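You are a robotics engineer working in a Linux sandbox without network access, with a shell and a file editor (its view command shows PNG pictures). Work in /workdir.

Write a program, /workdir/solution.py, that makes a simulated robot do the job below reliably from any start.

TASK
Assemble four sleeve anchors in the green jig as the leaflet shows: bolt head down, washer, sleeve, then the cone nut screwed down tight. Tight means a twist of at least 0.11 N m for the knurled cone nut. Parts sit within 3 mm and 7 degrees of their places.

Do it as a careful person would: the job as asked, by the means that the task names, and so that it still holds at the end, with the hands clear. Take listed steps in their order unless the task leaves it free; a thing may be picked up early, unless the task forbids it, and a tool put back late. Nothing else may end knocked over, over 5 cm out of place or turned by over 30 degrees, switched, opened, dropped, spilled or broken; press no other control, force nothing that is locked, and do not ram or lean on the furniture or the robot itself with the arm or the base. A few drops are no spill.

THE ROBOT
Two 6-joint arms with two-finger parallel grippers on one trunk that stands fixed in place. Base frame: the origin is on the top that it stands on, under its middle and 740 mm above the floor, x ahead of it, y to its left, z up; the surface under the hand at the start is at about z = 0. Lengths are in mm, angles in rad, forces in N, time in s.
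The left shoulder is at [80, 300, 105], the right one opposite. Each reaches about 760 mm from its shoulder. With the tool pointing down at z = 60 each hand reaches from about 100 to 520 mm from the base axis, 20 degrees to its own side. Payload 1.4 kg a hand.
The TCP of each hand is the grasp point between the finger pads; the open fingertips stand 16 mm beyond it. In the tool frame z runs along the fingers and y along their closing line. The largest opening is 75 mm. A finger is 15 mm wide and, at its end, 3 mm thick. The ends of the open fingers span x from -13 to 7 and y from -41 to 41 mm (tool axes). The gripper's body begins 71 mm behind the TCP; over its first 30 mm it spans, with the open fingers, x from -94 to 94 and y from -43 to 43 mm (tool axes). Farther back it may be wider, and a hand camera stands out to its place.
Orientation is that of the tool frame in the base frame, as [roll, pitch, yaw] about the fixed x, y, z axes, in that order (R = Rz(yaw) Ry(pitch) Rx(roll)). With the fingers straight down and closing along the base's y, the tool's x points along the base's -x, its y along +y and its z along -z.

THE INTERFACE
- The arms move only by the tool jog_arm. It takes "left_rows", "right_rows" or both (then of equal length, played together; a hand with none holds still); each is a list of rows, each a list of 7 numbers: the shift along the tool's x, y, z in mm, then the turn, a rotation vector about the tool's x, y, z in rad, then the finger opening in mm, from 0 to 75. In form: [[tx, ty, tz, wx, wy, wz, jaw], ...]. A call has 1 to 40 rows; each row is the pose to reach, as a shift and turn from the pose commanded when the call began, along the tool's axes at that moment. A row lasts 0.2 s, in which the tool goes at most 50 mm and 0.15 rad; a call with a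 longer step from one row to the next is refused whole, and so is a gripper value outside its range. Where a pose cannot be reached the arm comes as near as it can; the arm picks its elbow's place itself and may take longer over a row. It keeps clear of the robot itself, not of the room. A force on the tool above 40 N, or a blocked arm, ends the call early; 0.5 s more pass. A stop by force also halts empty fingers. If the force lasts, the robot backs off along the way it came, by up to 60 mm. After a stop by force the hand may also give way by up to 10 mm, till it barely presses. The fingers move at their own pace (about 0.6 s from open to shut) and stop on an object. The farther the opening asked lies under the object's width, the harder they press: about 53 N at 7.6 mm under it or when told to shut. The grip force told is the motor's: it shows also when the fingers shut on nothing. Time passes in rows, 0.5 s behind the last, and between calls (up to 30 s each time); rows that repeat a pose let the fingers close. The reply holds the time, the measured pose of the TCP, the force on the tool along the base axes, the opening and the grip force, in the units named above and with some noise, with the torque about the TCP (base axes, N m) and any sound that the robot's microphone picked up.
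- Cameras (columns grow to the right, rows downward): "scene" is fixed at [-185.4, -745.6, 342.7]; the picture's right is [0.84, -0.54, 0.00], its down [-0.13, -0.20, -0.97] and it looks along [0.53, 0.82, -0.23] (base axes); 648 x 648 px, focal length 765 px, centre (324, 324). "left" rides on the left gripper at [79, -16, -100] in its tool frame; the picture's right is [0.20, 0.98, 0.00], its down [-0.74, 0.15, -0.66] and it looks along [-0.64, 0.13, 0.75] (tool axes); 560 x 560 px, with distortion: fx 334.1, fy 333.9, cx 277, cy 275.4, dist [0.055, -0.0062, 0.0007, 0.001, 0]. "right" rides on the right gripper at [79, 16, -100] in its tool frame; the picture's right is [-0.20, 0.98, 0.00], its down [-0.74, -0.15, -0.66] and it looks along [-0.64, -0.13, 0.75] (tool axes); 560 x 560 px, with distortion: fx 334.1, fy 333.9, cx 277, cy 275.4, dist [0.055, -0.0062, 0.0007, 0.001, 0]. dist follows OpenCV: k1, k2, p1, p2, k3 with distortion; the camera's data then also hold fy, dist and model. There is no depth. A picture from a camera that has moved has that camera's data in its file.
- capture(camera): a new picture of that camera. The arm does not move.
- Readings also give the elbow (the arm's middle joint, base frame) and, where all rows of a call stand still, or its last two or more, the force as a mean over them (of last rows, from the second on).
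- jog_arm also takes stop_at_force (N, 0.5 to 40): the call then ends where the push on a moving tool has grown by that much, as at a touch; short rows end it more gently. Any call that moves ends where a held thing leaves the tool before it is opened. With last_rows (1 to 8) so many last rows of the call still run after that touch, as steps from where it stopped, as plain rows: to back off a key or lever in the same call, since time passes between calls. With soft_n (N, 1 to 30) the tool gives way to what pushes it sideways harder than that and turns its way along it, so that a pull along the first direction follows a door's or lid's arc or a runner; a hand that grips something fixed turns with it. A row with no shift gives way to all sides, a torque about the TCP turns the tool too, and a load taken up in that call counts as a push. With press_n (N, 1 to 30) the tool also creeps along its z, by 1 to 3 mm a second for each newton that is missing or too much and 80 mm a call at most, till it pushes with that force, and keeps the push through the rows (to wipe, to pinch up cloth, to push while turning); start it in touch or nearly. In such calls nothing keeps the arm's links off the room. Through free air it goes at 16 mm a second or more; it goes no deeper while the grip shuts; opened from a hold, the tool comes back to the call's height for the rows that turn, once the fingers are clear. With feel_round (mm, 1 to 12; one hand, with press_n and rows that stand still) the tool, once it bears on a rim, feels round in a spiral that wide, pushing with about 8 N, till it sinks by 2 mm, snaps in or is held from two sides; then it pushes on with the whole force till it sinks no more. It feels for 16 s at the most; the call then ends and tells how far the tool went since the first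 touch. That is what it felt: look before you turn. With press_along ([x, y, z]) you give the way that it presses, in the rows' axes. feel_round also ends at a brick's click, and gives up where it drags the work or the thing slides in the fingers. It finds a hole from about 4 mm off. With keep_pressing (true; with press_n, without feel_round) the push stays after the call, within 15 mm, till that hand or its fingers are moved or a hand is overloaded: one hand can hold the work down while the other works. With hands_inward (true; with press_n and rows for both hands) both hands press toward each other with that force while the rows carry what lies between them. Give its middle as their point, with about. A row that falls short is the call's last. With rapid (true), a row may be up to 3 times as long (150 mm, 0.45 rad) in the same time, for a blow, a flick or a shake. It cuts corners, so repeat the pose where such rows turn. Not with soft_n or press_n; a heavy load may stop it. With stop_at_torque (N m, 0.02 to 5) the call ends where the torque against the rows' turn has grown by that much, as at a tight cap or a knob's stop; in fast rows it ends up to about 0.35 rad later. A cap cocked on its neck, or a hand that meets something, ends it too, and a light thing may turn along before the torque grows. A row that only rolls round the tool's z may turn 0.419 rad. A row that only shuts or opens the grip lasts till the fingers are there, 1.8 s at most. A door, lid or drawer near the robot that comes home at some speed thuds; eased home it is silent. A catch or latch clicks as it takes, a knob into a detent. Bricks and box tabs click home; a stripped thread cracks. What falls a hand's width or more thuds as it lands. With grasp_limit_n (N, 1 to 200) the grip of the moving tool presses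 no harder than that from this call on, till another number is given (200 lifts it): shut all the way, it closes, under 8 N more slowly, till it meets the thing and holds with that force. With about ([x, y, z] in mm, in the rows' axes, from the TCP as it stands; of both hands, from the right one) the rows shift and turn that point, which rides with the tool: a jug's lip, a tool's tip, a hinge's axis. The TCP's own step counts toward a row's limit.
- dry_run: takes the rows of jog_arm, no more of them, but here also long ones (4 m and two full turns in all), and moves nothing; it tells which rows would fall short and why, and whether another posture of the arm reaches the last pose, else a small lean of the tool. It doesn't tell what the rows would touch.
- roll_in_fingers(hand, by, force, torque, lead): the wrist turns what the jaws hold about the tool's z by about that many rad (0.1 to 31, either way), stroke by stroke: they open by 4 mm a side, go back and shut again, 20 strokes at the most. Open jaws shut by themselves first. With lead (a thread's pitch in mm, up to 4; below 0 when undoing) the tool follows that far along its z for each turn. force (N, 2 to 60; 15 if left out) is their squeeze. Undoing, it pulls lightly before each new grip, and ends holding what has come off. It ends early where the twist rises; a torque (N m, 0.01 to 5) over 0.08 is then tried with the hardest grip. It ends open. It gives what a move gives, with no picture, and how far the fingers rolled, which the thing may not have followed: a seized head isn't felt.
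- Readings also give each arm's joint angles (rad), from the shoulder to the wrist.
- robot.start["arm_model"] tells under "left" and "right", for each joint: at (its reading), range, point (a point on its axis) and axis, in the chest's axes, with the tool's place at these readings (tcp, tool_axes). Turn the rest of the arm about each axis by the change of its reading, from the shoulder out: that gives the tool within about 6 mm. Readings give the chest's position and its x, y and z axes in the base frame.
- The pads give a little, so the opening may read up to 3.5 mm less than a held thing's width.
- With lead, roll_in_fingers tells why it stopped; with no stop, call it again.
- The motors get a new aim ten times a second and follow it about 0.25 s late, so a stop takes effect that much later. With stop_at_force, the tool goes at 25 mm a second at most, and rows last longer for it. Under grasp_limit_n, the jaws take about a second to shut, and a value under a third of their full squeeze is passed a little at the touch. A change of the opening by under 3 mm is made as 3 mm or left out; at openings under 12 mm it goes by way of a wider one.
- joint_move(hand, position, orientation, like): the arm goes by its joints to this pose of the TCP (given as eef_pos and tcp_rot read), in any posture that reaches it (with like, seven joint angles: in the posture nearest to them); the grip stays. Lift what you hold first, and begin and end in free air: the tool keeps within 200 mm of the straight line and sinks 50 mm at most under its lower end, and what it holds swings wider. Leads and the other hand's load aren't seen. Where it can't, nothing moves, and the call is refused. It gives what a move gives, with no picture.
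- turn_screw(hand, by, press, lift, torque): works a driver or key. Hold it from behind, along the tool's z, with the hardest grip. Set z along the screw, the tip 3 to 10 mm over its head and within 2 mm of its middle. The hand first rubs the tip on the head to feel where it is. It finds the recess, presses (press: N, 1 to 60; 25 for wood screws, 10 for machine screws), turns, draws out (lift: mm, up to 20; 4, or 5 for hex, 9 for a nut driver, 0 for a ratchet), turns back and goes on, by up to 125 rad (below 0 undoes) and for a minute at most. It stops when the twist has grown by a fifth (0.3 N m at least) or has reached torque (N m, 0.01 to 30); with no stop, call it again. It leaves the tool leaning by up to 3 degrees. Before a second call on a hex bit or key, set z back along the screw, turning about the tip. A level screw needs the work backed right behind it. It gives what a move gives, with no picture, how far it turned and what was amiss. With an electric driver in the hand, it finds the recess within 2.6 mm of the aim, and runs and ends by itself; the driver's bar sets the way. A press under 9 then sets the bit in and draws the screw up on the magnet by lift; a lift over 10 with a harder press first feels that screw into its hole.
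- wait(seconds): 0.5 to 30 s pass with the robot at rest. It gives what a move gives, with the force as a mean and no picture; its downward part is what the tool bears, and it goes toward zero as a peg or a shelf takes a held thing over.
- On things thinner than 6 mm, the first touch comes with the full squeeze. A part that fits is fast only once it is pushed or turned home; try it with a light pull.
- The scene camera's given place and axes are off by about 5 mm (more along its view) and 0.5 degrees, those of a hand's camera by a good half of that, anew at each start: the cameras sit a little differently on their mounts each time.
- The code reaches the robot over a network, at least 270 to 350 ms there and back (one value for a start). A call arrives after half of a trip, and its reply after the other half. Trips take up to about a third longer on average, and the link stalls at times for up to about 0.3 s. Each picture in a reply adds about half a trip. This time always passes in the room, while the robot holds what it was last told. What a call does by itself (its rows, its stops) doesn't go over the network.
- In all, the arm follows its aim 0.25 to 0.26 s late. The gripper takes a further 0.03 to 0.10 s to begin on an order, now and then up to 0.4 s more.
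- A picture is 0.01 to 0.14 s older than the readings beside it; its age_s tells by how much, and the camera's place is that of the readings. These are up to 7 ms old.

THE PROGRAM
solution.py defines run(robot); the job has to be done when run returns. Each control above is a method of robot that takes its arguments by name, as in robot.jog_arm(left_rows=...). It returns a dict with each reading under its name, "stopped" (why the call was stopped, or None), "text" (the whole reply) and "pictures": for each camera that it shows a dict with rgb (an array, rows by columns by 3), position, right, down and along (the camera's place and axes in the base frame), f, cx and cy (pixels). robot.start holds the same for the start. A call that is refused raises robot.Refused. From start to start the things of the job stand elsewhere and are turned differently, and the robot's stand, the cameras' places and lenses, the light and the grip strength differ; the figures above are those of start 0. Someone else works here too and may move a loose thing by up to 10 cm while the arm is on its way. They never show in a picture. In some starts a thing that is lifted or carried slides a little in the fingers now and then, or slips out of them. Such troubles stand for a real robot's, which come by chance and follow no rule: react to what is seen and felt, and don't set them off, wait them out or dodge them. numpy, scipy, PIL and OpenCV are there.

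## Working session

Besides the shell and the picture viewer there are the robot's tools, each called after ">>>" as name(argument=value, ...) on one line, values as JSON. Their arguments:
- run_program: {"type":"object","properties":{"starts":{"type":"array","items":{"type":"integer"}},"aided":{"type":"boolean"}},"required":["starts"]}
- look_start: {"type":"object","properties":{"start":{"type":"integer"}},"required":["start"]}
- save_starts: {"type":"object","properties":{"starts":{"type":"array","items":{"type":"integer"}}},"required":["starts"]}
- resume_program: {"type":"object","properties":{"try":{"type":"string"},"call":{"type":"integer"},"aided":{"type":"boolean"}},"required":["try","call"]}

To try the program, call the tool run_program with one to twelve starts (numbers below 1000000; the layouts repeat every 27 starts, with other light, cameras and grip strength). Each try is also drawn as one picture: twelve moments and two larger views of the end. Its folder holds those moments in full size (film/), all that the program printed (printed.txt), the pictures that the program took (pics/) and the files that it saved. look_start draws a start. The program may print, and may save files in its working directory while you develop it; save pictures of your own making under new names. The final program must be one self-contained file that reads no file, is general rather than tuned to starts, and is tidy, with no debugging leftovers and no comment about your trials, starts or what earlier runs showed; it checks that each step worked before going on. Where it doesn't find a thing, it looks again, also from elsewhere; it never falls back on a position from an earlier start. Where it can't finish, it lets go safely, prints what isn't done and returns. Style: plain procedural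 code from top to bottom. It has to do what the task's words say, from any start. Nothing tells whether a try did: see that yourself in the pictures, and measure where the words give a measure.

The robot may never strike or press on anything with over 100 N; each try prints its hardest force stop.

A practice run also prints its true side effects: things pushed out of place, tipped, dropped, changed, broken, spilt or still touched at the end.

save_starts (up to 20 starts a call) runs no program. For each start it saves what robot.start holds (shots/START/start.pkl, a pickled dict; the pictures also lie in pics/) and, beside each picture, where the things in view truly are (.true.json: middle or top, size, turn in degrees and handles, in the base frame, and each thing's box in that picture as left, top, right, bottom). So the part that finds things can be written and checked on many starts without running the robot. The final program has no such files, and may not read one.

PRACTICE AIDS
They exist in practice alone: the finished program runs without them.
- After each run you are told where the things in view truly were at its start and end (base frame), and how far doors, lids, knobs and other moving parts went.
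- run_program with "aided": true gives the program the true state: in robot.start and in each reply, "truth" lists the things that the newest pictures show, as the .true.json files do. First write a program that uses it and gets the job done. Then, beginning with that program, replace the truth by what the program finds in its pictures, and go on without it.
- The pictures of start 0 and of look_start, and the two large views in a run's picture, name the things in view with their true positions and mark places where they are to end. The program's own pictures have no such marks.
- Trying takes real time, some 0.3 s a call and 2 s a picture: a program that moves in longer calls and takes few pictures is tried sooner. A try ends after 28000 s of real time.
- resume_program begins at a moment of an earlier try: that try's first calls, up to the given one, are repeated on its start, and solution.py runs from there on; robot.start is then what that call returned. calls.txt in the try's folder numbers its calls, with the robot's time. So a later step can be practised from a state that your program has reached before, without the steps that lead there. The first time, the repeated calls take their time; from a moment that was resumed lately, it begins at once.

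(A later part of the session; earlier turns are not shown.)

```bash
cd /workdir; cat src/p2_vision.py
```

```text
# ---------------------------------------------------------------- shapes
# A shape has straight edges, rings and round walls that show in pictures, and convex solids that hide them.

def solid(corners):
    corners = np.array(corners, float)
    middle = corners.mean(0)
    return dict(planes=np.unique(np.round(ConvexHull(corners).equations, 5), axis=0), corners=corners,
                middle=middle, radius=np.linalg.norm(corners - middle, axis=1).max())


def polygon(radius, z, sides, x=0.0, y=0.0, phase=0.0):
    angle = phase + np.arange(sides) * 2 * np.pi / sides
    return np.c_[x + radius * np.cos(angle), y + radius * np.sin(angle), np.full(sides, z)]


def hexagon(across, z, x=0.0):
    return polygon(across / np.sqrt(3), z, 6, x, phase=30 * DEG)


def rectangle(length, width, z, y=0.0):
    return np.array([[1, 1, 0], [-1, 1, 0], [-1, -1, 0], [1, -1, 0]]) * [length / 2, width / 2, 0] + [0, y, z]


def edge(a, b, step):
    """Points along a straight edge, each with its direction."""
    a, b = np.array(a, float), np.array(b, float)
    count = max(int(np.linalg.norm(b - a) / step), 1)
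    share = np.linspace(0, 1, count + 2)[1:-1, None]
    return np.c_[a + share * (b - a), np.tile(unit(b - a), (count, 1))]


def loop(corners, step):
    return np.vstack([edge(a, b, step) for a, b in zip(corners, np.roll(corners, -1, 0))])


def ring(radius, z, count, x=0.0, y=0.0):
    return np.c_[polygon(radius, z, count, x, y), polygon(1, 0, count, phase=np.pi / 2)]


def turned(profile, x=0.0, y=0.0):
    return solid(np.vstack([polygon(radius, z, 16, x, y) for radius, z in profile]))


def slab(length, width, low, high, y=0.0, step=5.0):
    under, over = rectangle(length, width, low, y), rectangle(length, width, high, y)
    return [loop(under, step), loop(over, step)], solid(np.vstack([under, over]))


def shape(edges, solids, walls=(), dark=False):
    """Each wall is x, y, radius and z below, radius and z above, and the number of points on its outline."""
    return dict(edges=np.vstack(edges), solids=solids, walls=walls, dark=dark)


LEAN = 20 * DEG                         # of the leaflet's stand
SOCKETS = (-75.0, -25.0, 25.0, 75.0)    # along the jig
PEGS = (-85.5, -28.5, 28.5, 85.5)       # along the rack (for bolts and washers) and the board (for sleeves and nuts)


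def jig_shape():
    """A plate with four hexagonal sockets that narrow toward their floors."""
    edges, plate = slab(209.05, 68.9, 2.95, 19.75)
    solids = [plate]
    for x in SOCKETS:
        loops = [hexagon(32.2, 28, x), hexagon(32.2, 20.55, x), hexagon(22.45, 28, x), hexagon(19.7, 20.55, x)]
        edges += [loop(corners, 3.2) for corners in loops]
        solids += [solid(np.vstack([corners[[k - 1, k]] for corners in loops])) for k in range(6)]
    return shape(edges, solids, dark=True)


def rack_shape():
    """A plate with a bar that has four holes."""
    edges, plate = slab(230, 120, 2.6, 11.7)
    more, bar = slab(220.4, 39.9, 12, 28, 32)
    return shape(edges + more + [ring(12, 28, 20, x, 32) for x in PEGS], [plate, bar], dark=True)


def board_shape():
    """A plate with a row of tall pegs and a row of short ones."""
    edges, plate = slab(229.3, 118.7, 1.7, 12)
    pegs = [(x, y, top) for x in PEGS for y, top in ((31.8, 30.5), (-31.8, 17.7))]
    return shape(edges + [ring(3.9, top, 10, x, y) for x, y, top in pegs],
                 [plate] + [turned([(4.9, 12), (4.9, top - 1), (3.9, top)], x, y) for x, y, top in pegs],
                 [(x, y, 4.9, 13, 4.9, top - 1, 3) for x, y, top in pegs], dark=True)


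def bolt_shape():
    under, over = hexagon(19, 0), hexagon(19, 8)
    edges = [loop(under, 2.1), loop(over, 2.1), ring(4.6, 80.4, 20)] + [edge(a, b, 2.5) for a, b in zip(under, over)]
    solids = [solid(np.vstack([under, over])), turned([(6, 8), (6, 79), (4.6, 80.4)])]
    return shape(edges, solids, [(0, 0, 6, 12, 6, 77, 22)])


def washer_shape():
    edges = [ring(14.82, 0.4, 36), ring(14.82, 4, 36), ring(6.53, 4, 18), ring(6.53, 0, 18)]
    return shape(edges, [turned([(14.82, 0), (14.82, 4)])])


def sleeve_shape():
    edges = [ring(radius, z, 24) for radius in (8.8, 6.53) for z in (0, 57.9)]
    return shape(edges, [turned([(8.65, 0), (8.65, 57.9)])], [(0, 0, 8.85, 2, 8.85, 56, 20)])


def nut_shape():
    edges = [ring(7.43, 0, 24), ring(6.5, 0, 18), ring(9.17, 20.1, 26), ring(6.13, 20.1, 20)]
    walls = [(0, 0, 7.43, 0, 9.17, 8, 6), (0, 0, 9.17, 8, 9.17, 20.1, 8)]
    return shape(edges, [turned([(7.43, 0), (9.17, 8), (9.17, 20.1)])], walls)


SHAPES = dict(jig=jig_shape(), rack=rack_shape(), board=board_shape(),
              bolt=bolt_shape(), washer=washer_shape(), sleeve=sleeve_shape(), nut=nut_shape())

# Cuts through a finger: z, then x of its back and its front, then y of its inner and its outer face.
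FINGER = np.array([[15.3, -6.5, 6.3, 0, 3], [-12, -30, 6, 1, 7.6], [-40, -55, 7, 2, 19.2], [-66, -92, 8, 2, 31]])
FINGER_EDGES = np.vstack([edge([5.67, 3.15, 13.63], [5.86, 7.55, -11.89], 2), edge([5.86, 7.55, -11.89], [6.08, 19.1, -40], 2.2),
                          edge([-6.79, -0.33, 14.42], [-55.11, 2.5, -40], 4.5), edge([6.51, 0.51, 16.43], [-6.79, -0.33, 14.42], 4),
                          edge([5.67, 3.15, 13.63], [6.51, 0.51, 16.43], 3)])


def gripper_solids(opening, grow):
    solids = [solid(grid([-95, 22], [-75, 75], [-100, -64]))]
    for sign in (1, -1):
        cuts = [grid([back - grow, front + grow], sign * (opening / 2 + np.array([inner - grow, outer + grow])),
                     [z + grow * (z > 0)]) for z, back, front, inner, outer in FINGER]
        solids += [solid(np.vstack(cuts[:2])), solid(np.vstack(cuts[1:]))]
    return solids


def fixture_pose(name):
    return flat_pose(*world["state"][SLOT[name]])


def hidden(points, eye, solids):
    """Which points the solids hide from the eye."""
    length = np.linalg.norm(eye - points, axis=1)
    way, out = unit(eye - points), np.zeros(len(points), bool)
    for body in solids:
        near = np.flatnonzero(np.linalg.norm(np.cross(body["middle"] - points, way), axis=1) < body["radius"])
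        if len(near):
            planes = body["planes"]
            rate = way[near] @ planes[:, :3].T
            rate = np.where(np.abs(rate) < 1e-9, 1e-9, rate)
            cut = -(points[near] @ planes[:, :3].T + planes[:, 3] + 0.05) / rate
            enter = np.maximum(np.where(rate < 0, cut, -1e9).max(1), 0.6)
            out[near] |= enter < np.minimum(np.where(rate > 0, cut, 1e9).min(1), length[near])
    return out


def contour(form, eye):
    """The edges of a shape, and the outlines of its round walls as seen from the eye."""
    edges = [form["edges"]]
    for x, y, r0, z0, r1, z1, count in form["walls"]:
        slope, away = (r1 - r0) / (z1 - z0), np.hypot(eye[0] - x, eye[1] - y)
        share = (r0 + slope * (eye[2] - z0)) / max(away, 1e-6)
        if abs(share) < 0.95:
            for sign in (1, -1):
                angle = np.arctan2(eye[1] - y, eye[0] - x) + sign * np.arccos(share)
                out = np.array([np.cos(angle), np.sin(angle), 0])
                a, b = out * r0 + [x, y, z0], out * r1 + [x, y, z1]
                edges.append(edge(a, b, np.linalg.norm(b - a) / (count + 0.5)))
    return np.vstack(edges)


# ---------------------------------------------------------------- pictures

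def project(view, points):
    """Pixels of points that are given in the camera's frame."""
    depth = np.maximum(points[..., 2], 1.0)
    x, y = np.clip(points[..., 0] / depth, -1.6, 1.6), np.clip(points[..., 1] / depth, -1.6, 1.6)
    k1, k2, p1, p2, k3 = view["dist"]
    r = x * x + y * y
    scale = 1 + r * (k1 + r * (k2 + r * k3))
    return np.stack([view["f"] * (x * scale + 2 * p1 * x * y + p2 * (r + 2 * x * x)) + view["cx"],
                     view["fy"] * (y * scale + p1 * (r + 2 * y * y) + 2 * p2 * x * y) + view["cy"]], -1)


def in_picture(view, points, pixels, border=4):
    size = np.array(view["rgb"].shape[1::-1])
    return (points[..., 2] > 20) & (pixels > border).all(-1) & (pixels < size - 1 - border).all(-1)


def packed(image):
    """An image in steps of 1/128, which takes little memory."""
    return np.uint16(image * 128 + 0.5)


def sample(image, pixels):
    flat = pixels.reshape(-1, 2).astype(np.float32)
    padded = np.vstack([flat, np.zeros((-len(flat) % 1024 or 1024 * (len(flat) == 0), 2), np.float32)])
    values = cv2.remap(image, padded.reshape(-1, 1024, 2), None, cv2.INTER_LINEAR, borderMode=cv2.BORDER_REPLICATE)
    values = values.reshape((-1,) + image.shape[2:])[:len(flat)].reshape(pixels.shape[:-1] + image.shape[2:])
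    return values / np.float32(128) if image.dtype == np.uint16 else values


def make_view(hand, picture):
    """A picture, with the arm's state and with what is needed to measure in it. Its lowest part shows only the gripper."""
    rgb = np.array(picture["rgb"][:400])
    tone = cv2.GaussianBlur(np.sqrt(rgb.astype(np.float32) + 8) * 16, (0, 0), 0.6)
    view = dict(hand=hand, rgb=rgb, f=picture["f"], fy=picture.get("fy", picture["f"]), cx=picture["cx"], cy=picture["cy"],
                dist=picture.get("dist", np.zeros(5)), q=arms[hand]["q"], opening=arms[hand]["opening"],
                held=arms[hand]["held"], tone=packed(tone), soft=packed(cv2.GaussianBlur(tone, (0, 0), 1.3)))
    view["white"] = cv2.erode(rgb.min(2), np.ones((3, 3)))
    view["gripper"] = gripper_solids(view["opening"], 0.9)
    view["mount"] = camera_mount(hand, arm_error(hand))
    view["pose"] = true_pose(hand) @ view["mount"]
    return view


def visible_edges(view, form, T, screens):
    """The edges of a shape at T (in the camera's frame) that show: points, pixels and normals.

    screens lists (solids, pose in the camera's frame) of all else that may be in the way.
    """
    eye = inv(T)[:3, 3]
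    edges = contour(form, eye)
    points = apply(T, edges[:, :3])
    pixels = project(view, points)
    along = project(view, points + 0.5 * edges[:, 3:] @ T[:3, :3].T) - pixels
    keep = in_picture(view, points, pixels) & (np.linalg.norm(along, axis=1) > 0.12)
    for solids, pose in [(form["solids"], T)] + screens:
        if keep.any():
            back = inv(pose)
            keep[keep] = ~hidden(apply(back, points[keep]), back[:3, 3], solids)
    return edges[keep, :3], pixels[keep], unit(along[keep])[:, ::-1] * [1, -1]


def nearest_edges(image, pixels, normals, reach, rising=False):
    """How far along each normal the picture has an edge (with rising: from dark to light), and how strong it is."""
    steps = np.arange(-reach - 1.5, reach + 1.51, 0.5)
    line = pixels[:, None] + steps[None, :, None] * normals[:, None]
    profile = sum(sample(image, line + k * (normals[:, ::-1] * [1, -1])[:, None]) for k in (-1, 0, 1)) / 3
    slope = profile[:, 3:] - profile[:, :-3]
    slope = (slope[:, 1:] + slope[:, :-1]) / 2
    slope, steps = np.linalg.norm(np.maximum(slope, 0) if rising else slope, axis=2), steps[2:-2]
    peak = (slope[:, 1:-1] >= slope[:, :-2]) & (slope[:, 1:-1] > slope[:, 2:])
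    best = np.argmax(peak * slope[:, 1:-1] ** (0.5 if reach <= 3.5 else 1) * np.exp(-(steps[1:-1] / reach) ** 2), 1) + 1
    row = np.arange(len(pixels))
    a, b, c = slope[row, best - 1], slope[row, best], slope[row, best + 1]
    found = peak[row, best - 1]
    return np.where(found, steps[best] + 0.25 * (a - c) / np.minimum(a - 2 * b + c, -1e-6), reach), b * found


def rays(view, pixels):
    """The directions of pixels in the camera's frame."""
    K = np.array([[view["f"], 0, view["cx"]], [0, view["fy"], view["cy"]], [0, 0, 1]])
    flat = cv2.undistortPoints(np.array(pixels, float).reshape(-1, 1, 2), K, np.array(view["dist"], float))[:, 0]
    return unit(np.c_[flat, np.ones(len(flat))])


def covers(view, solids, T, pixels):
    """Which pixels the solids at T (in the camera's frame) cover."""
    return hidden(local_points(T, rays(view, pixels) * 2000), inv(T)[:3, 3], solids)


def match_edges(view, form, T, screens, reach):
    """Pair a shape's edges with the picture's. From afar only its outline is paired, which can't be mistaken."""
    points, pixels, normals = visible_edges(view, form, T, screens)
    if reach > 3.5 and len(points):
        behind, ahead = (covers(view, form["solids"], T, pixels + side * normals) for side in (-1.5, 1.5))
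        points, pixels, normals = (a[~(behind & ahead)] for a in (points, pixels, normals * (1 - 2 * ahead[:, None])))
    offset, strength = nearest_edges(view["tone"], pixels, normals, reach, reach > 3.5 and form["dark"])
    weight = np.clip(strength / 12, 0, 1) ** 2
    good = np.clip(strength / 9, 0, 1) * np.exp(-0.5 * (offset / 0.8) ** 2)
    due = np.interp(sample(view["white"], pixels), [232, 246], [1, 0.2])    # little can show where the picture is blown out
    return dict(points=points, seen=pixels + offset[:, None] * normals, normals=normals, weight=weight,
                good=good, due=np.maximum(due, good))


def edge_equations(view, match, pose_of, guess, reach):
    """Normal equations for the unknowns behind pose_of, which gives a shape's pose in the camera's frame."""
    poses = pose_of(guess + np.vstack([0 * guess, np.eye(len(guess)) * 1e-4]))
    miss = ((match["seen"] - project(view, apply(poses, match["points"]))) * match["normals"]).sum(-1)
    rate = (miss[0] - miss[1:]) / 1e-4
    weight = match["weight"] / (1 + (miss[0] / max(reach / 4, 0.45)) ** 2) ** (1 if reach > 2 else 2) / max(reach / 2, 1)
    return rate * weight @ rate.T, rate @ (weight * miss[0])


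def solve_edges(terms, spread, reaches, guess=None):
    """Fit unknowns with the prior covariance spread to edges. Each term is (view, shape, pose_of, screens).

    Gives the unknowns, their covariance and the last matches.
    """
    prior = np.linalg.inv(spread)
    guess = np.zeros(len(spread)) if guess is None else guess
    for reach in reaches:
        matches = [match_edges(view, form, pose_of(guess), screens, reach) for view, form, pose_of, screens in terms]
        for _ in range(2):
            H, b = prior.copy(), -prior @ guess
            for (view, _, pose_of, _), match in zip(terms, matches):
                if len(match["points"]):
                    more, pull = edge_equations(view, match, pose_of, guess, reach)
                    H, b = H + more, b + pull
            guess = guess + np.linalg.solve(H, b)
    return guess, np.linalg.inv(H), matches


def quality(matches):
    """From 0 to 1: the share of a shape's edges that the pictures bear out."""
    return sum(match["good"].sum() for match in matches) / (sum(match["due"].sum() for match in matches) + 6)


def edge_strength(view, pixels, normals):
    """How steeply the picture changes at some pixels, along some directions."""
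    across = (sample(view["soft"], pixels + normals) - sample(view["soft"], pixels - normals)) / 2
    return np.sqrt(np.einsum("...c,...c", across, across))


def outline_scores(view, form, poses, typical, screens):
    """How well the picture's edges follow a shape at each of many poses near the typical one."""
    points, _, normals = visible_edges(view, form, typical, screens)
    return np.sqrt(edge_strength(view, project(view, apply(poses, points)), normals)).sum(-1) / (len(points) + 6)


def best_fit(terms, spread, reaches, guess=None, rounds=3):
    """As solve_edges, but a fit that is only fair is tried again from the likeliest poses around it."""
    prior = np.linalg.inv(spread)

    def merit(fit):
        return sum(match["good"].sum() for match in fit[2]) - 0.3 * fit[0] @ prior @ fit[0]

    best = solve_edges(terms, spread, reaches, guess)
    for _ in range(rounds):
        if not 0.36 < quality(best[2]) < 0.8:
            break
        count = sum(len(match["good"]) for match in best[2])
        scatter = np.linalg.inv((np.linalg.inv(best[1]) - prior) * len(spread) ** 0.5 / count / 4 + prior)
        starts = best[0] + world["random"].normal(size=(400, len(spread))) @ np.linalg.cholesky((scatter + scatter.T) / 2).T
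        scores = sum(outline_scores(view, form, pose_of(starts), pose_of(best[0]), screens) for view, form, pose_of, screens in terms)
        fit = max((solve_edges(terms, spread, (3.4, 2.4, 1.6, 1.6), start) for start in starts[np.argsort(-scores)[:2]]), key=merit)
        if merit(fit) < merit(best) + 0.02 * count and quality(best[2]) > 0.66:
            break
        best = max(best, fit, key=merit)
    return best


def screens_for(view, camera, skip=None):
    """The gripper, the parts and the fixtures, but for skip, as they stand in the camera's frame."""
    tool = inv(view["mount"])
    screens = [(view["gripper"], tool)]
    if view["held"] is not None and view["held"] is not skip:
        screens.append((SHAPES[view["held"]["kind"]]["solids"], tool @ view["held"]["grip"]))
    if camera is not None:
        screens += [(SHAPES[part["kind"]]["solids"], inv(camera) @ part["pose"]) for part in world["parts"]
                    if part is not skip and part["pose"] is not None]
        screens += [(SHAPES[name]["solids"], inv(camera) @ fixture_pose(name)) for name in FIXTURES
                    if name in world["found"] and name != skip]
    return screens
```

```bash
cd /workdir; cat src/p2b_locate.py
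```

```text
# ---------------------------------------------------------------- calibration from pictures

JITTER = np.diag(np.r_[np.full(3, 0.3), np.full(3, 0.13 * DEG), np.full(9, 1e-4)] ** 2)
PLATES = {"jig": (210, 70, 14), "rack": (230, 120, 9), "board": (230, 120, 9)}


def absorb(rate, prior, step, posterior):
    """Kalman update from a fit whose unknowns depend on the calibration by rate. Parts follow their fixtures."""
    gain = world["spread"] @ rate.T @ np.linalg.inv(prior)
    before = {name: fixture_pose(name) for name in world["found"]}
    world["state"] = world["state"] + gain @ step
    for part in world["parts"]:
        if part["pose"] is not None:
            nearest = min(before, key=lambda name: np.linalg.norm(before[name][:2, 3] - part["pose"][:2, 3]))
            nearest = nearest if part["socket"] is None else "jig"
            part["pose"] = fixture_pose(nearest) @ inv(before[nearest]) @ part["pose"]
    spread = world["spread"] - gain @ (prior - posterior) @ gain.T
    world["spread"] = (spread + spread.T) / 2


def calibrate_mount(view):
    """Find how the camera sits on the gripper, from the outlines of the open fingers."""
    hand, edges = view["hand"], []
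    for sign in (1, -1):
        finger = (FINGER_EDGES + [0, view["opening"] / 2, 0, 0, 0, 0]) * [1, sign, 1, 1, sign, 1]
        inner_face_shows = view["opening"] / 2 - sign * CAMERA_MOUNT[hand][1, 3] > 20
        edges.append(finger[(FINGER_EDGES[:, 0] > 5) | inner_face_shows])
    form, slots = shape(edges, []), SLOT[hand][MOUNT]
    mount = camera_mount(hand, arm_error(hand))

    def pose_of(step):
        return inv(mount @ nudged(np.eye(4), step, np.zeros(3)))

    shifts = np.pad(grid(*[np.arange(-8, 8.1)] * 3), ((0, 0), (0, 3)))
    shifts = shifts[(np.abs(shifts[:, :3]) <= 3.5 * np.sqrt(np.diag(world["spread"]))[slots[:3]]).all(1)]
    guess = shifts[outline_scores(view, form, pose_of(shifts), pose_of(np.zeros(6)), []).argmax()]
    rate = np.eye(len(world["state"]))[slots]
    prior = rate @ world["spread"] @ rate.T + np.diag(np.r_[np.full(3, 0.15), np.full(3, 1e-4)] ** 2)
    step, posterior, matches = solve_edges([(view, form, pose_of, [])], prior, (3, 2, 1.6, 1.6), guess)
    if quality(matches) > 0.35:
        absorb(rate, prior, step, posterior)
    return quality(matches) > 0.35


def modelled_camera(view, state):
    error = state[..., SLOT[view["hand"]]]
    return modelled_pose(view["hand"], view["q"], error) @ camera_mount(view["hand"], error)


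def camera_prior(view):
    """The camera's pose by the calibration, and how its errors and the fixtures' depend on that."""
    count = len(world["state"])
    camera = modelled_camera(view, world["state"])
    rate = np.vstack([gap(camera, modelled_camera(view, world["state"] + np.eye(count) * 1e-5)).T / 1e-5, np.eye(count)[48:]])
    return camera, rate, rate @ world["spread"] @ rate.T + JITTER


def fixture_term(view, name, camera, centre=0.0):
    """The unknowns are the errors of the camera's pose and of the fixtures' places, counted from centre."""
    place, slots = world["state"][SLOT[name]], SLOT[name] - 42

    def pose_of(step):
        step = step + centre
        return inv(nudged(camera, step, camera[:3, 3])) @ flat_pose(*np.moveaxis(place + step[..., slots], -1, 0))

    return view, SHAPES[name], pose_of, screens_for(view, camera, name)


def reaches_from(pixels):
    widest = np.clip(pixels, 2.6, 20)
    return [*np.geomspace(widest, 1.6, int(np.log(widest / 1.6) / 0.45) + 2), 1.6]


def doubt_in_pixels(term, prior):
    """How many points of a term's edges show, and how far they may lie from where they are expected."""
    view, form, pose_of, screens = term
    points = visible_edges(view, form, pose_of(np.zeros(len(prior))), screens)[0]
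    if len(points) == 0:
        return 0, 0.0
    steps = np.vstack([np.zeros(len(prior)), np.linalg.cholesky(prior).T * 1e-3])
    pixels = project(view, apply(pose_of(steps), points[::5]))
    return len(points), np.median(np.sqrt(((pixels[1:] - pixels[0]) ** 2).sum((0, 2)))) * 1e3


def clear_of(view, screens):
    """Where some solids, each with its pose in the camera's frame, leave a picture free."""
    rows, columns = view["rgb"].shape[:2]
    far = rays(view, grid(np.arange(1.5, columns, 4), np.arange(1.5, rows, 4))) * 2000
    covered = np.zeros(len(far), bool)
    for solids, pose in screens:
        covered |= hidden(local_points(pose, far), inv(pose)[:3, 3], solids)
    covered = cv2.dilate(covered.reshape(columns // 4, -1).T.astype(np.float32), np.ones((3, 3)))
    return 1 - cv2.resize(covered, (columns, rows))


def free_pixels(view):
    """Where the gripper and what it holds leave the picture free."""
    if "free" not in view:
        view["free"] = clear_of(view, screens_for(view, None))
    return view["free"]


def colour_maps(view):
    """Logarithms: brightness, how green (as against purple), and how blue (as against orange)."""
    red, green, blue = np.moveaxis(np.log(cv2.GaussianBlur(view["rgb"].astype(np.float32), (0, 0), 1.0) + 6), 2, 0)
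    return np.dstack([(red + green + blue) / 3, 2 * green - red - blue, blue - red])


def seen_at(view, camera, points):
    """The colours that the picture has at points of the room, and which of these show."""
    local = local_points(camera, points)
    pixels = project(view, local)
    return sample(colour_maps(view), pixels), in_picture(view, local, pixels, 1) & (sample(free_pixels(view), pixels) > 0.9)


def plate_guesses(view, name, camera):
    """The likeliest places (x, y, yaw) of a fixture's plate, from its rim in a top view of the table."""
    length, width, height = PLATES[name]
    steps = np.arange(-420, 421, 3.0)
    points = np.c_[grid(steps, steps) + camera[:2, 3], np.full(len(steps) ** 2, height)]
    colours, shows = seen_at(view, camera, points)
    shows &= np.linalg.norm(points[:, :2] - camera[:2, 3], axis=1) < 2 * camera[2, 3]
    if world["leaflet"] is not None:
        shows &= local_points(world["leaflet"], points)[:, 0] < 0
    unlike = (colours @ ([0.3, -1, -0.5] if name == "jig" else [1, 1.5, 0])).reshape(len(steps), -1).astype(np.float32)
    slopes = np.array([cv2.Sobel(unlike, -1, *way) / 8 for way in ((0, 1), (1, 0))])
    slopes *= cv2.erode(shows.reshape(unlike.shape).astype(np.float32), np.ones((3, 3))) / (np.hypot(*slopes) + 0.05)
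    cells, guesses = grid(*[np.arange(-147, 148, 3.0)] * 2), []
    for yaw in np.arange(0, np.pi, 3 * DEG):
        axes = spin(Z, yaw)[:2, :2]
        outside = np.abs(cells @ axes) - [length / 2, width / 2]
        rim = np.exp(-0.5 * (outside / 3.5) ** 2) * (outside[:, ::-1] < 0) * np.sign(cells @ axes) * [1.4, 1]
        score = 0
        for axis, weights in zip(axes.T, rim.T):
            across = np.tensordot(axis, slopes, 1) ** 3 / ((slopes ** 2).sum(0) + 1e-6)
            score += cv2.filter2D(across.astype(np.float32), -1, weights.reshape(99, 99).astype(np.float32),
                                  borderType=cv2.BORDER_CONSTANT)
        guesses.append((score.max() / np.abs(rim).sum(), *points[score.argmax(), :2], yaw))
    chosen = []
    for score, *place in sorted(guesses, reverse=True):
        apart = [np.hypot(*np.subtract(place, other)[:2]) > 25 or abs(wrap(place[2] - other[2], np.pi)) > 0.25 for other in chosen]
        if score > 0.1 and all(apart):
            chosen.append(np.array(place))
    return chosen[:3]


def search_fixture(view, names, camera, fit):
    """Look all over the picture for one of some fixtures that have the same plate, given the fit so far.

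    Gives its name, the unknowns of its fit and whether enough of it shows to place it anew; or None.
    """
    best, found = 0.5, None
    for place in plate_guesses(view, names[0], nudged(camera, fit["step"], camera[:3, 3])):
        if best > 0.76 or any(np.linalg.norm(place[:2] - world["state"][SLOT[other]][:2]) < 80 for other in fit["names"]):
            continue
        for name, turn in [(name, turn) for name in names for turn in (0, np.pi)][:1 if "jig" in names else 4]:
            slots, loose, centre = SLOT[name] - 42, fit["posterior"].copy(), fit["step"].copy()
            loose[slots], loose[:, slots] = 0, 0
            loose[slots, slots] = np.array([60, 60, 0.5]) ** 2
            centre[slots] = place + [0, 0, turn] - world["state"][SLOT[name]]
            centre[slots[2]] = wrap(centre[slots[2]], np.pi if name == "jig" else 2 * np.pi)
            step, _, (match,) = best_fit([fixture_term(view, name, camera, centre)], loose, reaches_from(20))
            rim = match["points"][match["good"] > 0.4, :2] / PLATES[name][:2] * 2
            ends, sides = ((rim > 0.97).sum(0) >= 4) * 1 + ((rim < -0.97).sum(0) >= 4)
            if quality([match]) > best:
                best, needed = quality([match]), {4: 0.62, 3: 0.74, 2: 0.78}.get(ends + sides, 1)
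                found = name, centre + step, best > needed and ends > 0 and len(match["good"]) > 140
    return found


def fit_fixtures(view, names, camera, prior, guess):
    """Fit the named fixtures together. Gives None unless the picture bears them all out."""
    step, posterior, matches = solve_edges([fixture_term(view, name, camera) for name in names], prior, (2.4, 1.6, 1.6), guess)
    qualities = [quality([match]) for match in matches]
    if min(qualities) > 0.45 and step @ np.linalg.solve(prior, step) < 60:
        return dict(names=names, step=step, posterior=posterior, qualities=qualities)
    return None


def locate(view, search=False, learn=True):
    """Fit the camera and the fixtures to a picture; with learn, correct the calibration by it.

    With search, fixtures that are unknown or not where they were are looked for all over the picture.
    """
    hand = view["hand"]
    view["mount"] = camera_mount(hand, arm_error(hand))
    camera, rate, prior = camera_prior(view)
    fit, due = dict(names=[], step=np.zeros(len(prior)), posterior=prior, qualities=[]), []
    shown = {name: doubt_in_pixels(fixture_term(view, name, camera), prior) for name in sorted(world["found"])}
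    for name in sorted(shown, key=lambda name: -shown[name][0] / (shown[name][1] + 2)):
        term = fixture_term(view, name, camera, fit["step"])
        count, doubt = doubt_in_pixels(term, fit["posterior"])
        if count >= (25 if fit["names"] else 50):
            due.append(name)
            step, _, matches = best_fit([term], fit["posterior"], reaches_from(2.5 * doubt))
            if quality(matches) > np.interp(doubt, [1.5, 4, 12], [0.45, 0.66, 0.76]):
                fit = fit_fixtures(view, fit["names"] + [name], camera, prior, fit["step"] + step) or fit
    for alike in (("jig",), ("rack", "board")) if search else ():
        found = None if all(name in fit["names"] for name in alike) else search_fixture(view, alike, camera, fit)
        if found is None or found[0] in fit["names"]:
            continue
        (name, step, sure), slots = found, SLOT[found[0]] - 42
        tried = fit_fixtures(view, fit["names"] + [name], camera, prior, step) if name in world["found"] else None
        if tried is not None and tried["qualities"][-1] > 0.68:
            fit = tried
        elif sure:
            place_fixture(name, world["state"][SLOT[name]] + step[slots])
            camera, rate, prior = camera_prior(view)
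            step[slots] = 0
            fit = fit_fixtures(view, fit["names"] + [name], camera, prior, step) or dict(names=[], step=0 * step, posterior=prior)
        else:
            world["hints"].append((world["state"][SLOT[name]] + step[slots])[:2])
    view.update(pose=nudged(camera, fit["step"], camera[:3, 3]), fixtures=fit["names"],
                missed=[name for name in due if name not in fit["names"]])
    if learn:
        absorb(rate, prior, fit["step"], fit["posterior"])
        view["mount"] = camera_mount(hand, arm_error(hand))
        arms[hand]["fix"] = inv(modelled_pose(hand, view["q"], arm_error(hand))) @ view["pose"] @ inv(view["mount"])
    return fit


def loosen(shift):
    """Allow for the fixtures having been nudged."""
    world["spread"][48:, 48:] += np.diag(np.tile([shift, shift, shift / 100], 3) ** 2)


def place_fixture(name, place):
    """Note where a fixture now stands. If it stood elsewhere before, what was on it has gone along."""
    slots, before = SLOT[name], fixture_pose(name)
    world["state"][slots] = place
    for part in world["parts"] if name in world["found"] else ():
        if part["pose"] is not None and (np.abs(local_points(before, part["pose"][:3, 3])[:2]) * 2 < PLATES[name][:2]).all():
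            part["pose"] = fixture_pose(name) @ inv(before) @ part["pose"]
    world["spread"][slots], world["spread"][:, slots] = 0, 0
    world["spread"][slots, slots] = np.array([60, 60, 0.5]) ** 2
    world["found"].add(name)


def find_leaflet(views):
    """Find the leaflet's stand: paper on its face, and wood before it and beside it."""
    slope, across, up = spin(Y, LEAN), np.linspace(-195, 195, 27), np.linspace(5, 130, 9)
    paper = np.vstack([grid([0], across, [3, 9, 25, 60]), grid([0], [-204, -195, 195, 204], up)]) @ slope.T
    wood = np.vstack([grid([-3, -9, -20], across, [0]), grid([0], [-225, -216, 216, 225], up) @ slope.T])
    points, signs = np.vstack([paper, wood]), np.r_[np.ones(len(paper)), -np.ones(len(wood))]
    maps = [np.clip((colour_maps(view)[..., 2] + 0.24) / 0.08, -1, 1) * (view["rgb"].min(2) < 235) * free_pixels(view) for view in views]
    place, scatter = np.array([430.0, 0, 0]), np.array([70, 220, 0.25])
    for count in (6000, 2500, 1500, 800, 500, 300, 300):
        places = place + np.vstack([np.zeros(3), world["random"].normal(size=(count - 1, 3))]) * scatter
        scores, room = np.zeros(count), apply(flat_pose(*places.T), points)
        for view, paperness in zip(views, maps):
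            local = local_points(view["pose"], room)
            pixels = project(view, local)
            near = np.linalg.norm(local, axis=-1) < 2 * view["pose"][2, 3]
            scores += (sample(paperness.astype(np.float32), pixels) * in_picture(view, local, pixels) * near) @ signs
        place, scatter = places[scores.argmax()], scatter * [0.48, 0.42, 0.52]
    if scores.max() > 100:
        world["leaflet"] = flat_pose(*place)
```

```bash
cd /workdir; cat src/p2c_parts.py
```

```text
# ---------------------------------------------------------------- parts in pictures

KINDS = ("bolt", "washer", "sleeve", "nut")
LENGTH = {"bolt": 80.4, "washer": 4.0, "sleeve": 58.0, "nut": 20.0}
RADIUS = {"bolt": 6.0, "washer": 14.9, "sleeve": 8.85, "nut": 9.17}
FAIR = {"bolt": 0.5, "washer": 0.44, "sleeve": 0.44, "nut": 0.48}      # the quality of fit that does where a part is expected
SURE = 0.66                                                             # the quality that does anywhere
FULL_COUNT = {"bolt": 100, "washer": 80, "sleeve": 100, "nut": 80}      # edge points that show of a whole part
SEAT = {"bolt": 20.55, "washer": 28.55, "sleeve": 32.55, "nut": 90.2}   # the height of its lower end in the jig
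RIM, BOLT_TIP = 28.0, SEAT["bolt"] + LENGTH["bolt"]
TABLE = grid(np.arange(120, 391, 10.0), np.arange(-340, 341, 10.0))     # places where a part might be set down
TOPS = {"jig": [(0, 105, 35, 20.0)], "rack": [(0, 115, 60, 12.0), (32, 110, 20, 28.0)], "board": [(0, 115, 60, 12.0)]}
STAND = [turned([(58, 0), (58, 150)]), solid(grid([-46, 46], [-106, 106], [0, 6]))]   # an arm's foot and its plate
LEAFLET = solid(np.vstack([grid([-5, 200], [-220, 220], [0]), grid([92], [-220, 220], [270])]))


def support(points):
    """The height of what lies under points: the table, or a fixture's top."""
    height = np.zeros(len(points))
    for name in world["found"]:
        local = local_points(fixture_pose(name), points)
        for y, a, b, top in TOPS[name]:
            height[(np.abs(local[:, 0]) < a) & (np.abs(local[:, 1] - y) < b)] = top
    return height


def middle(kind, pose):
    return spot(pose, [0, 0, LENGTH[kind] / 2])


def tilt_of(pose):
    """In degrees: 0 for a part that stands upright, 90 if it lies, 180 if it stands on its head."""
    return float(np.arccos(np.clip(pose[2, 2], -1, 1)) / DEG)


def turned_over(kind, pose):
    return pose @ frame(spin(X, np.pi), [0, 0, LENGTH[kind]])


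def socket_pose(socket, height):
    return fixture_pose("jig") @ frame(p=[SOCKETS[socket], 0, height])


def stack_of(socket):
    return {part["kind"]: part for part in world["parts"] if part["socket"] == socket}


def lying_pose(kind):
    """A part on its side, with its middle over the origin."""
    droop, high = (2.8 * DEG, 9.9) if kind == "bolt" else (0.0, RADIUS[kind])
    return frame(spin(Y, np.pi / 2 + droop), [-LENGTH[kind] / 2, 0, high])


def along_axis(kind, centre, axis, toward=X):
    """The poses of a part with its middle and its axis as given, and with its x as near as can be to a direction."""
    y = unit(np.cross(axis, toward + [2e-4, 3e-4, 5e-4]))
    return frame(np.stack([np.cross(y, axis), y, axis], -1), centre - axis * LENGTH[kind] / 2)


def laid_flat(kind, pose):
    """The pose of a part that stands or lies flat on what is under it, nearest to a given one."""
    centre, axis = middle(kind, pose), pose[:3, 2]
    if abs(axis[2]) > 0.7 or kind == "washer":
        rest = along_axis(kind, Z * LENGTH[kind] / 2, Z * np.copysign(1, axis[2]), pose[:3, 0])
    else:
        rest = frame(spin(Z, np.arctan2(axis[1], axis[0]))) @ lying_pose(kind)
    return shifted(rest, np.r_[centre[:2], support(centre[None])])


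def part_term(view, kind, pose, skip=None):
    back, pivot = inv(view["pose"]), middle(kind, pose)
    return view, SHAPES[kind], lambda step: back @ nudged(pose, step, pivot), screens_for(view, view["pose"], skip)


def fit_part(views, kind, pose, shift, skip=None, lean=0.4 * DEG, rise=0.6):
    """Fit a part near a pose to pictures. Gives its pose, the fit's quality and the share of it that shows."""
    terms = [part_term(view, kind, pose, skip) for view in views]
    counts = [len(visible_edges(view, form, pose_of(np.zeros(6)), screens)[0]) for view, form, pose_of, screens in terms]
    terms = [term for term, count in zip(terms, counts) if count >= 18]
    if not terms:
        return pose, 0.0, 0.0
    scale = max(view["f"] / np.linalg.norm(view["pose"][:3, 3] - pose[:3, 3]) for view, *_ in terms)
    spread, along = np.diag(np.array([shift, shift, rise, lean, lean, 8 * DEG]) ** 2), np.outer(pose[:3, 2], pose[:3, 2])
    spread[3:, 3:] = (np.eye(3) - along) @ spread[3:, 3:] @ (np.eye(3) - along) + along * (8 * DEG if kind == "bolt" else 1e-3) ** 2
    doubt = max(shift, rise)
    step, _, matches = best_fit(terms, spread, reaches_from(2 * doubt * scale), rounds=int(doubt > 1))
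    return nudged(pose, step, middle(kind, pose)), quality(matches), sum(counts) / FULL_COUNT[kind]


def fit_every_way(views, kind, pose, shift, skip=None, **freedom):
    """As fit_part, but a nut may also have its cone at the other end, and a bolt's head may be turned."""
    best = fit_part(views, kind, pose, shift, skip, **freedom)
    others = {"nut": [turned_over(kind, best[0])], "bolt": best[0] @ frame(spin(Z, np.array([20, -20]) * DEG))}
    bias = 0.07 if kind == "nut" and skip is not None else 0.02
    for pose in others.get(kind, []) if best[2] > 0.5 else []:
        best = max(best, fit_part(views, kind, pose, 1.5, skip, **freedom), key=lambda fit: fit[1] + bias * (fit is best))
    return best


def traces(view):
    """For each pixel how much it speaks for a steel part that is not known, how much for a brass one, and whether it can."""
    if "signs" not in view:
        bright, green, blue = np.moveaxis(colour_maps(view), 2, 0)
        wood_bright, wood_blue = (cv2.medianBlur(np.uint8(np.clip(layer * 40 + shift, 0, 255)), 81) / 40 - shift / 40
                                  for layer, shift in ((bright, 0), (blue, 128)))
        stands_out = np.maximum(np.minimum(blue - wood_blue - 0.1, blue + 0.42) / 0.12,
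                                np.minimum(np.abs(bright - wood_bright) - 0.25, blue + 0.2) / 0.1)
        steel, brass = np.minimum(stands_out, (0.22 - green) / 0.08), np.minimum((green - 0.2) / 0.12, (-0.5 - blue) / 0.2)
        sharp = cv2.morphologyEx(bright, cv2.MORPH_GRADIENT, np.ones((5, 5))) / 0.2 - 1
        back = inv(view["pose"])
        table = clear_of(view, [(SHAPES[name]["solids"], back @ fixture_pose(name)) for name in world["found"]])
        others = [(STAND, back @ frame(p=foot * [1, 1, 0])) for foot in (arms["left"]["foot"], arms["right"]["foot"])]
        others += [([LEAFLET], back @ world["leaflet"])] if world["leaflet"] is not None else []
        steel = np.clip(np.maximum(steel, np.minimum(sharp * table, 1 - brass)), 0, 1)
        signs = np.dstack([steel, np.clip(brass, 0, 1), np.ones_like(steel)])
        view["signs"] = packed(signs * (free_pixels(view) * clear_of(view, others))[..., None])
    known = [(SHAPES[part["kind"]]["solids"], inv(view["pose"]) @ part["pose"]) for part in world["parts"] if part["pose"] is not None]
    return np.uint16(view["signs"] * clear_of(view, known)[..., None])


def places_with_traces(views, kind):
    """The points over the table where at least two pictures have traces of a kind of part, the plainest first."""
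    points = grid(np.arange(-20, 600, 4.0), np.arange(-720, 720, 4.0), [0.0])
    points[:, 2] = support(points) + (3 if kind == "washer" else 12)
    sums = np.zeros((len(points), 3))
    for view in views:
        near = np.flatnonzero(np.linalg.norm(points - view["pose"][:3, 3], axis=1) < 1.7 * view["pose"][2, 3])
        local = local_points(view["pose"], points[near])
        pixels = project(view, local)
        sums[near] += sample(cv2.GaussianBlur(view["traces"], (0, 0), 5), pixels) * in_picture(view, local, pixels)[:, None]
    scores, places = sums[:, int(kind == "sleeve")] / (sums[:, 2] + 0.3) * (sums[:, 2] > 1.2), []
    scores -= 1.5 * cv2.blur(scores.reshape(-1, 360), (21, 21)).ravel()     # what is much larger is no part
    while scores.max() > 0.13 and len(places) < 10:
        places.append(points[scores.argmax()])
        scores[np.linalg.norm(points - places[-1], axis=1) < 22] = 0
    return places


def pose_scores(views, kind, centres, axes):
    """How well the pictures show a part at each of many places: its outline, and traces of it within."""
    inner = PART_BALLS[kind][:, :3]
    sums = np.zeros((4, len(centres)))
    for view in views:
        signs, toward = view["traces"], view["pose"][:3, 3] - centres
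        poses = inv(view["pose"]) @ along_axis(kind, centres, axes, toward)
        for sign in (1, -1):
            eye, some = np.array([200.0, 0, 200 * sign]), (toward * axes).sum(1) * sign >= 0
            edges = contour(SHAPES[kind], eye)[::2]
            edges = edges[~hidden(edges[:, :3], eye, SHAPES[kind]["solids"])]
            points = apply(poses[some], edges[:, :3])
            pixels = project(view, points)
            along = project(view, points + 0.5 * edges[:, 3:] @ np.swapaxes(poses[some, :3, :3], 1, 2)) - pixels
            weight = sample(signs, pixels)[..., 2] * in_picture(view, points, pixels) * np.linalg.norm(along, axis=-1)
            strength = np.sqrt(edge_strength(view, pixels, unit(along)[..., ::-1] * [1, -1]))
            sums[:2, some] += [(strength * weight).mean(1), weight.mean(1)]
        points = apply(poses, inner)
        pixels = project(view, points)
        within = (sample(signs, pixels) * in_picture(view, points, pixels)[..., None]).mean(1)
        sums[2:] += [within[:, int(kind == "sleeve")], within[:, 2]]
    return sums[0] / (sums[1] + 0.3) * (0.25 + sums[2] / (sums[3] + 0.5))


def likely_poses(views, kind, place):
    """The best standing, lying and leaning pose of a part near a place, by a search that closes in on each."""
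    rng, poses = world["random"], []
    for squash, count in (([0, 0, 1], 500), ([1, 1, 0], 1500), ([1, 1, 1], 1500)):
        axes = unit(rng.normal(size=(count, 3)) * squash)
        centres = place + rng.normal(size=(count, 3)) * 7 + axes * rng.uniform(-0.5, 0.5, (count, 1)) * LENGTH[kind]
        low = np.abs(axes[:, 2]) * LENGTH[kind] / 2 + np.hypot(*axes.T[:2]) * RADIUS[kind]
        centres[:, 2] = support(place[None]) * (rng.random(count) < 0.7) + low + rng.uniform(0, 8, count) * all(squash)
        for scatter in (4.0, 3.0, 2.2, 1.6, 1.1, 0.7):
            best = np.repeat(np.argsort(-pose_scores(views, kind, centres, axes))[:round(8 * scatter)], round(36 / scatter))
            noise = rng.normal(size=(2, len(best), 3)) * scatter * rng.random((len(best), 1))
            centres = centres[best] + noise[0] + axes[best] * rng.normal(size=(len(best), 1)) * scatter * LENGTH[kind] / 60
            axes = unit(axes[best] + noise[1] * squash * 2 / max(LENGTH[kind], 2 * RADIUS[kind]))
        scores = pose_scores(views, kind, centres, axes)
        poses.append((scores.max(), along_axis(kind, centres[scores.argmax()], axes[scores.argmax()])))
    return [pose for score, pose in poses if score > max(0.7 * max(score for score, _ in poses), 1.0)]


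def clutter_around(views, kind, pose):
    """The share of the table around a part that has traces of steel, as a patterned thing has all over."""
    reach, sums = max(LENGTH[kind] / 2 * np.hypot(*pose[:2, 2]), RADIUS[kind]), np.zeros(3)
    points = np.vstack([polygon(reach + more, 0, 24, *middle(kind, pose)[:2]) for more in (15, 25, 35)])
    points[:, 2] = support(points)
    for view in views:
        local = local_points(view["pose"], points)
        pixels = project(view, local)
        sums += in_picture(view, local, pixels) @ sample(view["traces"], pixels)
    return sums[0] / (sums[2] + 5)


def fit_stray(views, kind, pose):
    """Fit a part that may rest in any way. It is taken to rest flat if that fits about as well."""
    free = fit_every_way(views, kind, pose, 1.5, lean=4 * DEG, rise=1.5)
    flat = fit_every_way(views, kind, laid_flat(kind, free[0]), 1.5)
    pose, good, shown = flat if flat[1] > free[1] - 0.04 else free
    good -= 1.3 * max(clutter_around(views, kind, pose) - 0.04, 0)
    return turned_over(kind, pose) if kind in ("washer", "sleeve") and pose[2, 2] < 0 else pose, good, shown


def is_free(kind, pose):
    """Whether no known part stands in the room that a loose part at this pose needs. An empty socket may look like a nut."""
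    def core(kind, pose):
        return apply(pose, np.outer(np.linspace(0.15, 0.85, 6), Z * LENGTH[kind]))

    sockets = np.array([socket_pose(socket, 18)[:3, 3] for socket in range(4)])
    if np.linalg.norm(sockets - middle(kind, pose), axis=1).min() < (20 if kind in ("washer", "nut") else 14):
        return False
    return all(np.linalg.norm(core(kind, pose)[:, None] - core(part["kind"], part["pose"]), axis=2).min() > 11
               for part in world["parts"] if part["pose"] is not None)


def add_part(kind, pose, socket=None):
    world["parts"].append(dict(kind=kind, pose=pose, socket=socket, rested=[]))


def forget(part):
    world["parts"] = [other for other in world["parts"] if other is not part]


def count_of(kind):
    return sum(part["kind"] == kind for part in world["parts"])


def usual_places(kind):
    """Where a part of a kind is apt to be: in the rack, or next on a stack in the jig. Gives poses and sockets."""
    places = []
    if kind in ("bolt", "washer") and "rack" in world["found"]:
        y, z = (32.0, 12.0) if kind == "bolt" else (-32.0, 21.0)
        places += [(fixture_pose("rack") @ frame(p=[x, y, z]), None) for x in PEGS]
    for socket in range(4 * ("jig" in world["found"])):
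        if len(stack_of(socket)) == KINDS.index(kind):
            heights = np.arange(SEAT[kind], BOLT_TIP, 3) if kind == "nut" else [SEAT[kind]]
            places += [(socket_pose(socket, height), socket) for height in heights]
    return places


def views_of(views, place, most=4):
    """The pictures that show a place best."""
    def distance(view):
        local = local_points(view["pose"], place[None])
        pixels = project(view, local)
        shows = in_picture(view, local, pixels, 12)[0] and sample(free_pixels(view), pixels)[0] > 0.9
        return np.linalg.norm(local) if shows else np.inf

    return [view for view in sorted(views, key=distance)[:most] if distance(view) < 1.8 * view["pose"][2, 3]]


def find_usual(views, kind):
    """Add the parts of a kind that stand where they are apt to be."""
    places = usual_places(kind) if count_of(kind) < 4 else []
    fits = [(*fit_part(views_of(views, pose[:3, 3]), kind, pose, 0.7), socket) for pose, socket in places]
    for pose, good, shown, socket in sorted(fits, key=lambda fit: -fit[1]):
        say("usual", kind, round(good, 2), round(shown, 1), socket)
        vacant = is_free(kind, pose) if socket is None else kind not in stack_of(socket)
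        if count_of(kind) < 4 and good > FAIR[kind] + 0.03 and shown > 0.6 and vacant:
            add_part(kind, pose, socket)


def could_rest(kind, pose):
    """Whether a part at a pose would bear on something, without reaching into it but for the holes of the jig and the rack."""
    points, radii = apply(pose, PART_BALLS[kind][:, :3]), PART_BALLS[kind][:, 3]
    holes = [spot(fixture_pose(name), [x, y, 0]) for name, row, y in (("jig", SOCKETS, 0), ("rack", PEGS, 32))
             if name in world["found"] for x in row]
    clear = np.min([block_distance(box, points) for box in things(pegs=False)] + [points[:, 2]], 0) - radii
    in_hole = (np.linalg.norm(points[:, None, :2] - np.array(holes)[:, :2], axis=2).min(1) < 14) & (points[:, 2] > 12)
    return -2.5 < np.where(in_hole, np.maximum(clear, 0), clear).min() < 3


def find_strays(views, kind, fresh):
    """Add the parts of a kind that rest anywhere, in any way. Only places that the fresh pictures show are tried.

    Gives the poses that fit fairly but not well enough to be sure.
    """
    doubts = []
    for view in views:
        view["traces"] = traces(view)
    for place in places_with_traces(views, kind):
        some = views_of(views, place)
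        if count_of(kind) == 4 or len(some) < 2 or not views_of(fresh, place):
            continue
        fits = [fit_stray(some, kind, pose) for pose in likely_poses(some, kind, place)]
        for pose, good, shown in sorted(fits, key=lambda fit: -fit[1] * min(fit[2], 1.6) ** 0.3):
            flat = np.abs(pose[:3, 3] - laid_flat(kind, pose)[:3, 3]).max() < 3.5
            if good > SURE and shown > 1.5 and flat and is_free(kind, pose) and count_of(kind) < 4:
                say("stray", kind, round(good, 2), round(shown, 1), pose[2, 2].round(2), middle(kind, pose).round())
                add_part(kind, pose)
            elif shown > 0.6 and (good > SURE or good > 0.44 and could_rest(kind, pose)):
                doubts.append((good, pose))
    return [pose for _, pose in sorted(doubts, key=lambda doubt: -doubt[0])]


def find_parts(views, kind, fresh):
    """Add the parts of a kind that the pictures show, till there are four. Gives the poses that are in doubt."""
    before, doubts = None, []
    find_usual(views, kind)
    while before != count_of(kind) < 4:
        before, doubts = count_of(kind), find_strays(views, kind, fresh)
    return doubts


def fit_grip(view, part, shift, pitch, turn=0.0):
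    """Fit a held part to a picture, maybe turned about its axis. Gives its pose in the tool's frame and the fit's quality."""
    grip, back, pivot = part["grip"] @ frame(spin(Z, turn)), inv(view["mount"]), np.array([0, 0, 8.0])
    axes = np.eye(6)
    axes[3:, 3:] = np.c_[np.cross(Y, grip[:3, 2]), Y, grip[:3, 2]]
    sizes = np.array([shift, 0.35, shift, 0.6 * DEG, pitch, 6 * DEG if part["kind"] == "bolt" else 1e-3])
    term = view, SHAPES[part["kind"]], lambda step: back @ nudged(grip, step, pivot), screens_for(view, None, part)
    step, _, matches = best_fit([term], axes * sizes ** 2 @ axes.T + 1e-6 * np.eye(6), reaches_from(5 * shift))
    return nudged(grip, step, pivot), quality(matches)


def find_bare_table(views):
    """Which places of TABLE have only wood around them in some picture."""
    bare = np.zeros(len(TABLE), bool)
    for view in views:
        colours, shows = seen_at(view, view["pose"], np.pad(TABLE, ((0, 0), (0, 1))))
        plain = shows & (support(np.pad(TABLE, ((0, 0), (0, 1)))) == 0)
        if plain.sum() > 150:
            unlike = colours - np.median(colours[plain], 0)
            bare |= plain & (np.abs(unlike + [0.15, 0, 0]) < [0.5, 0.12, 0.17]).all(1)
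    return np.array([bare[np.linalg.norm(TABLE - place, axis=1) < 32].all() for place in TABLE])
```

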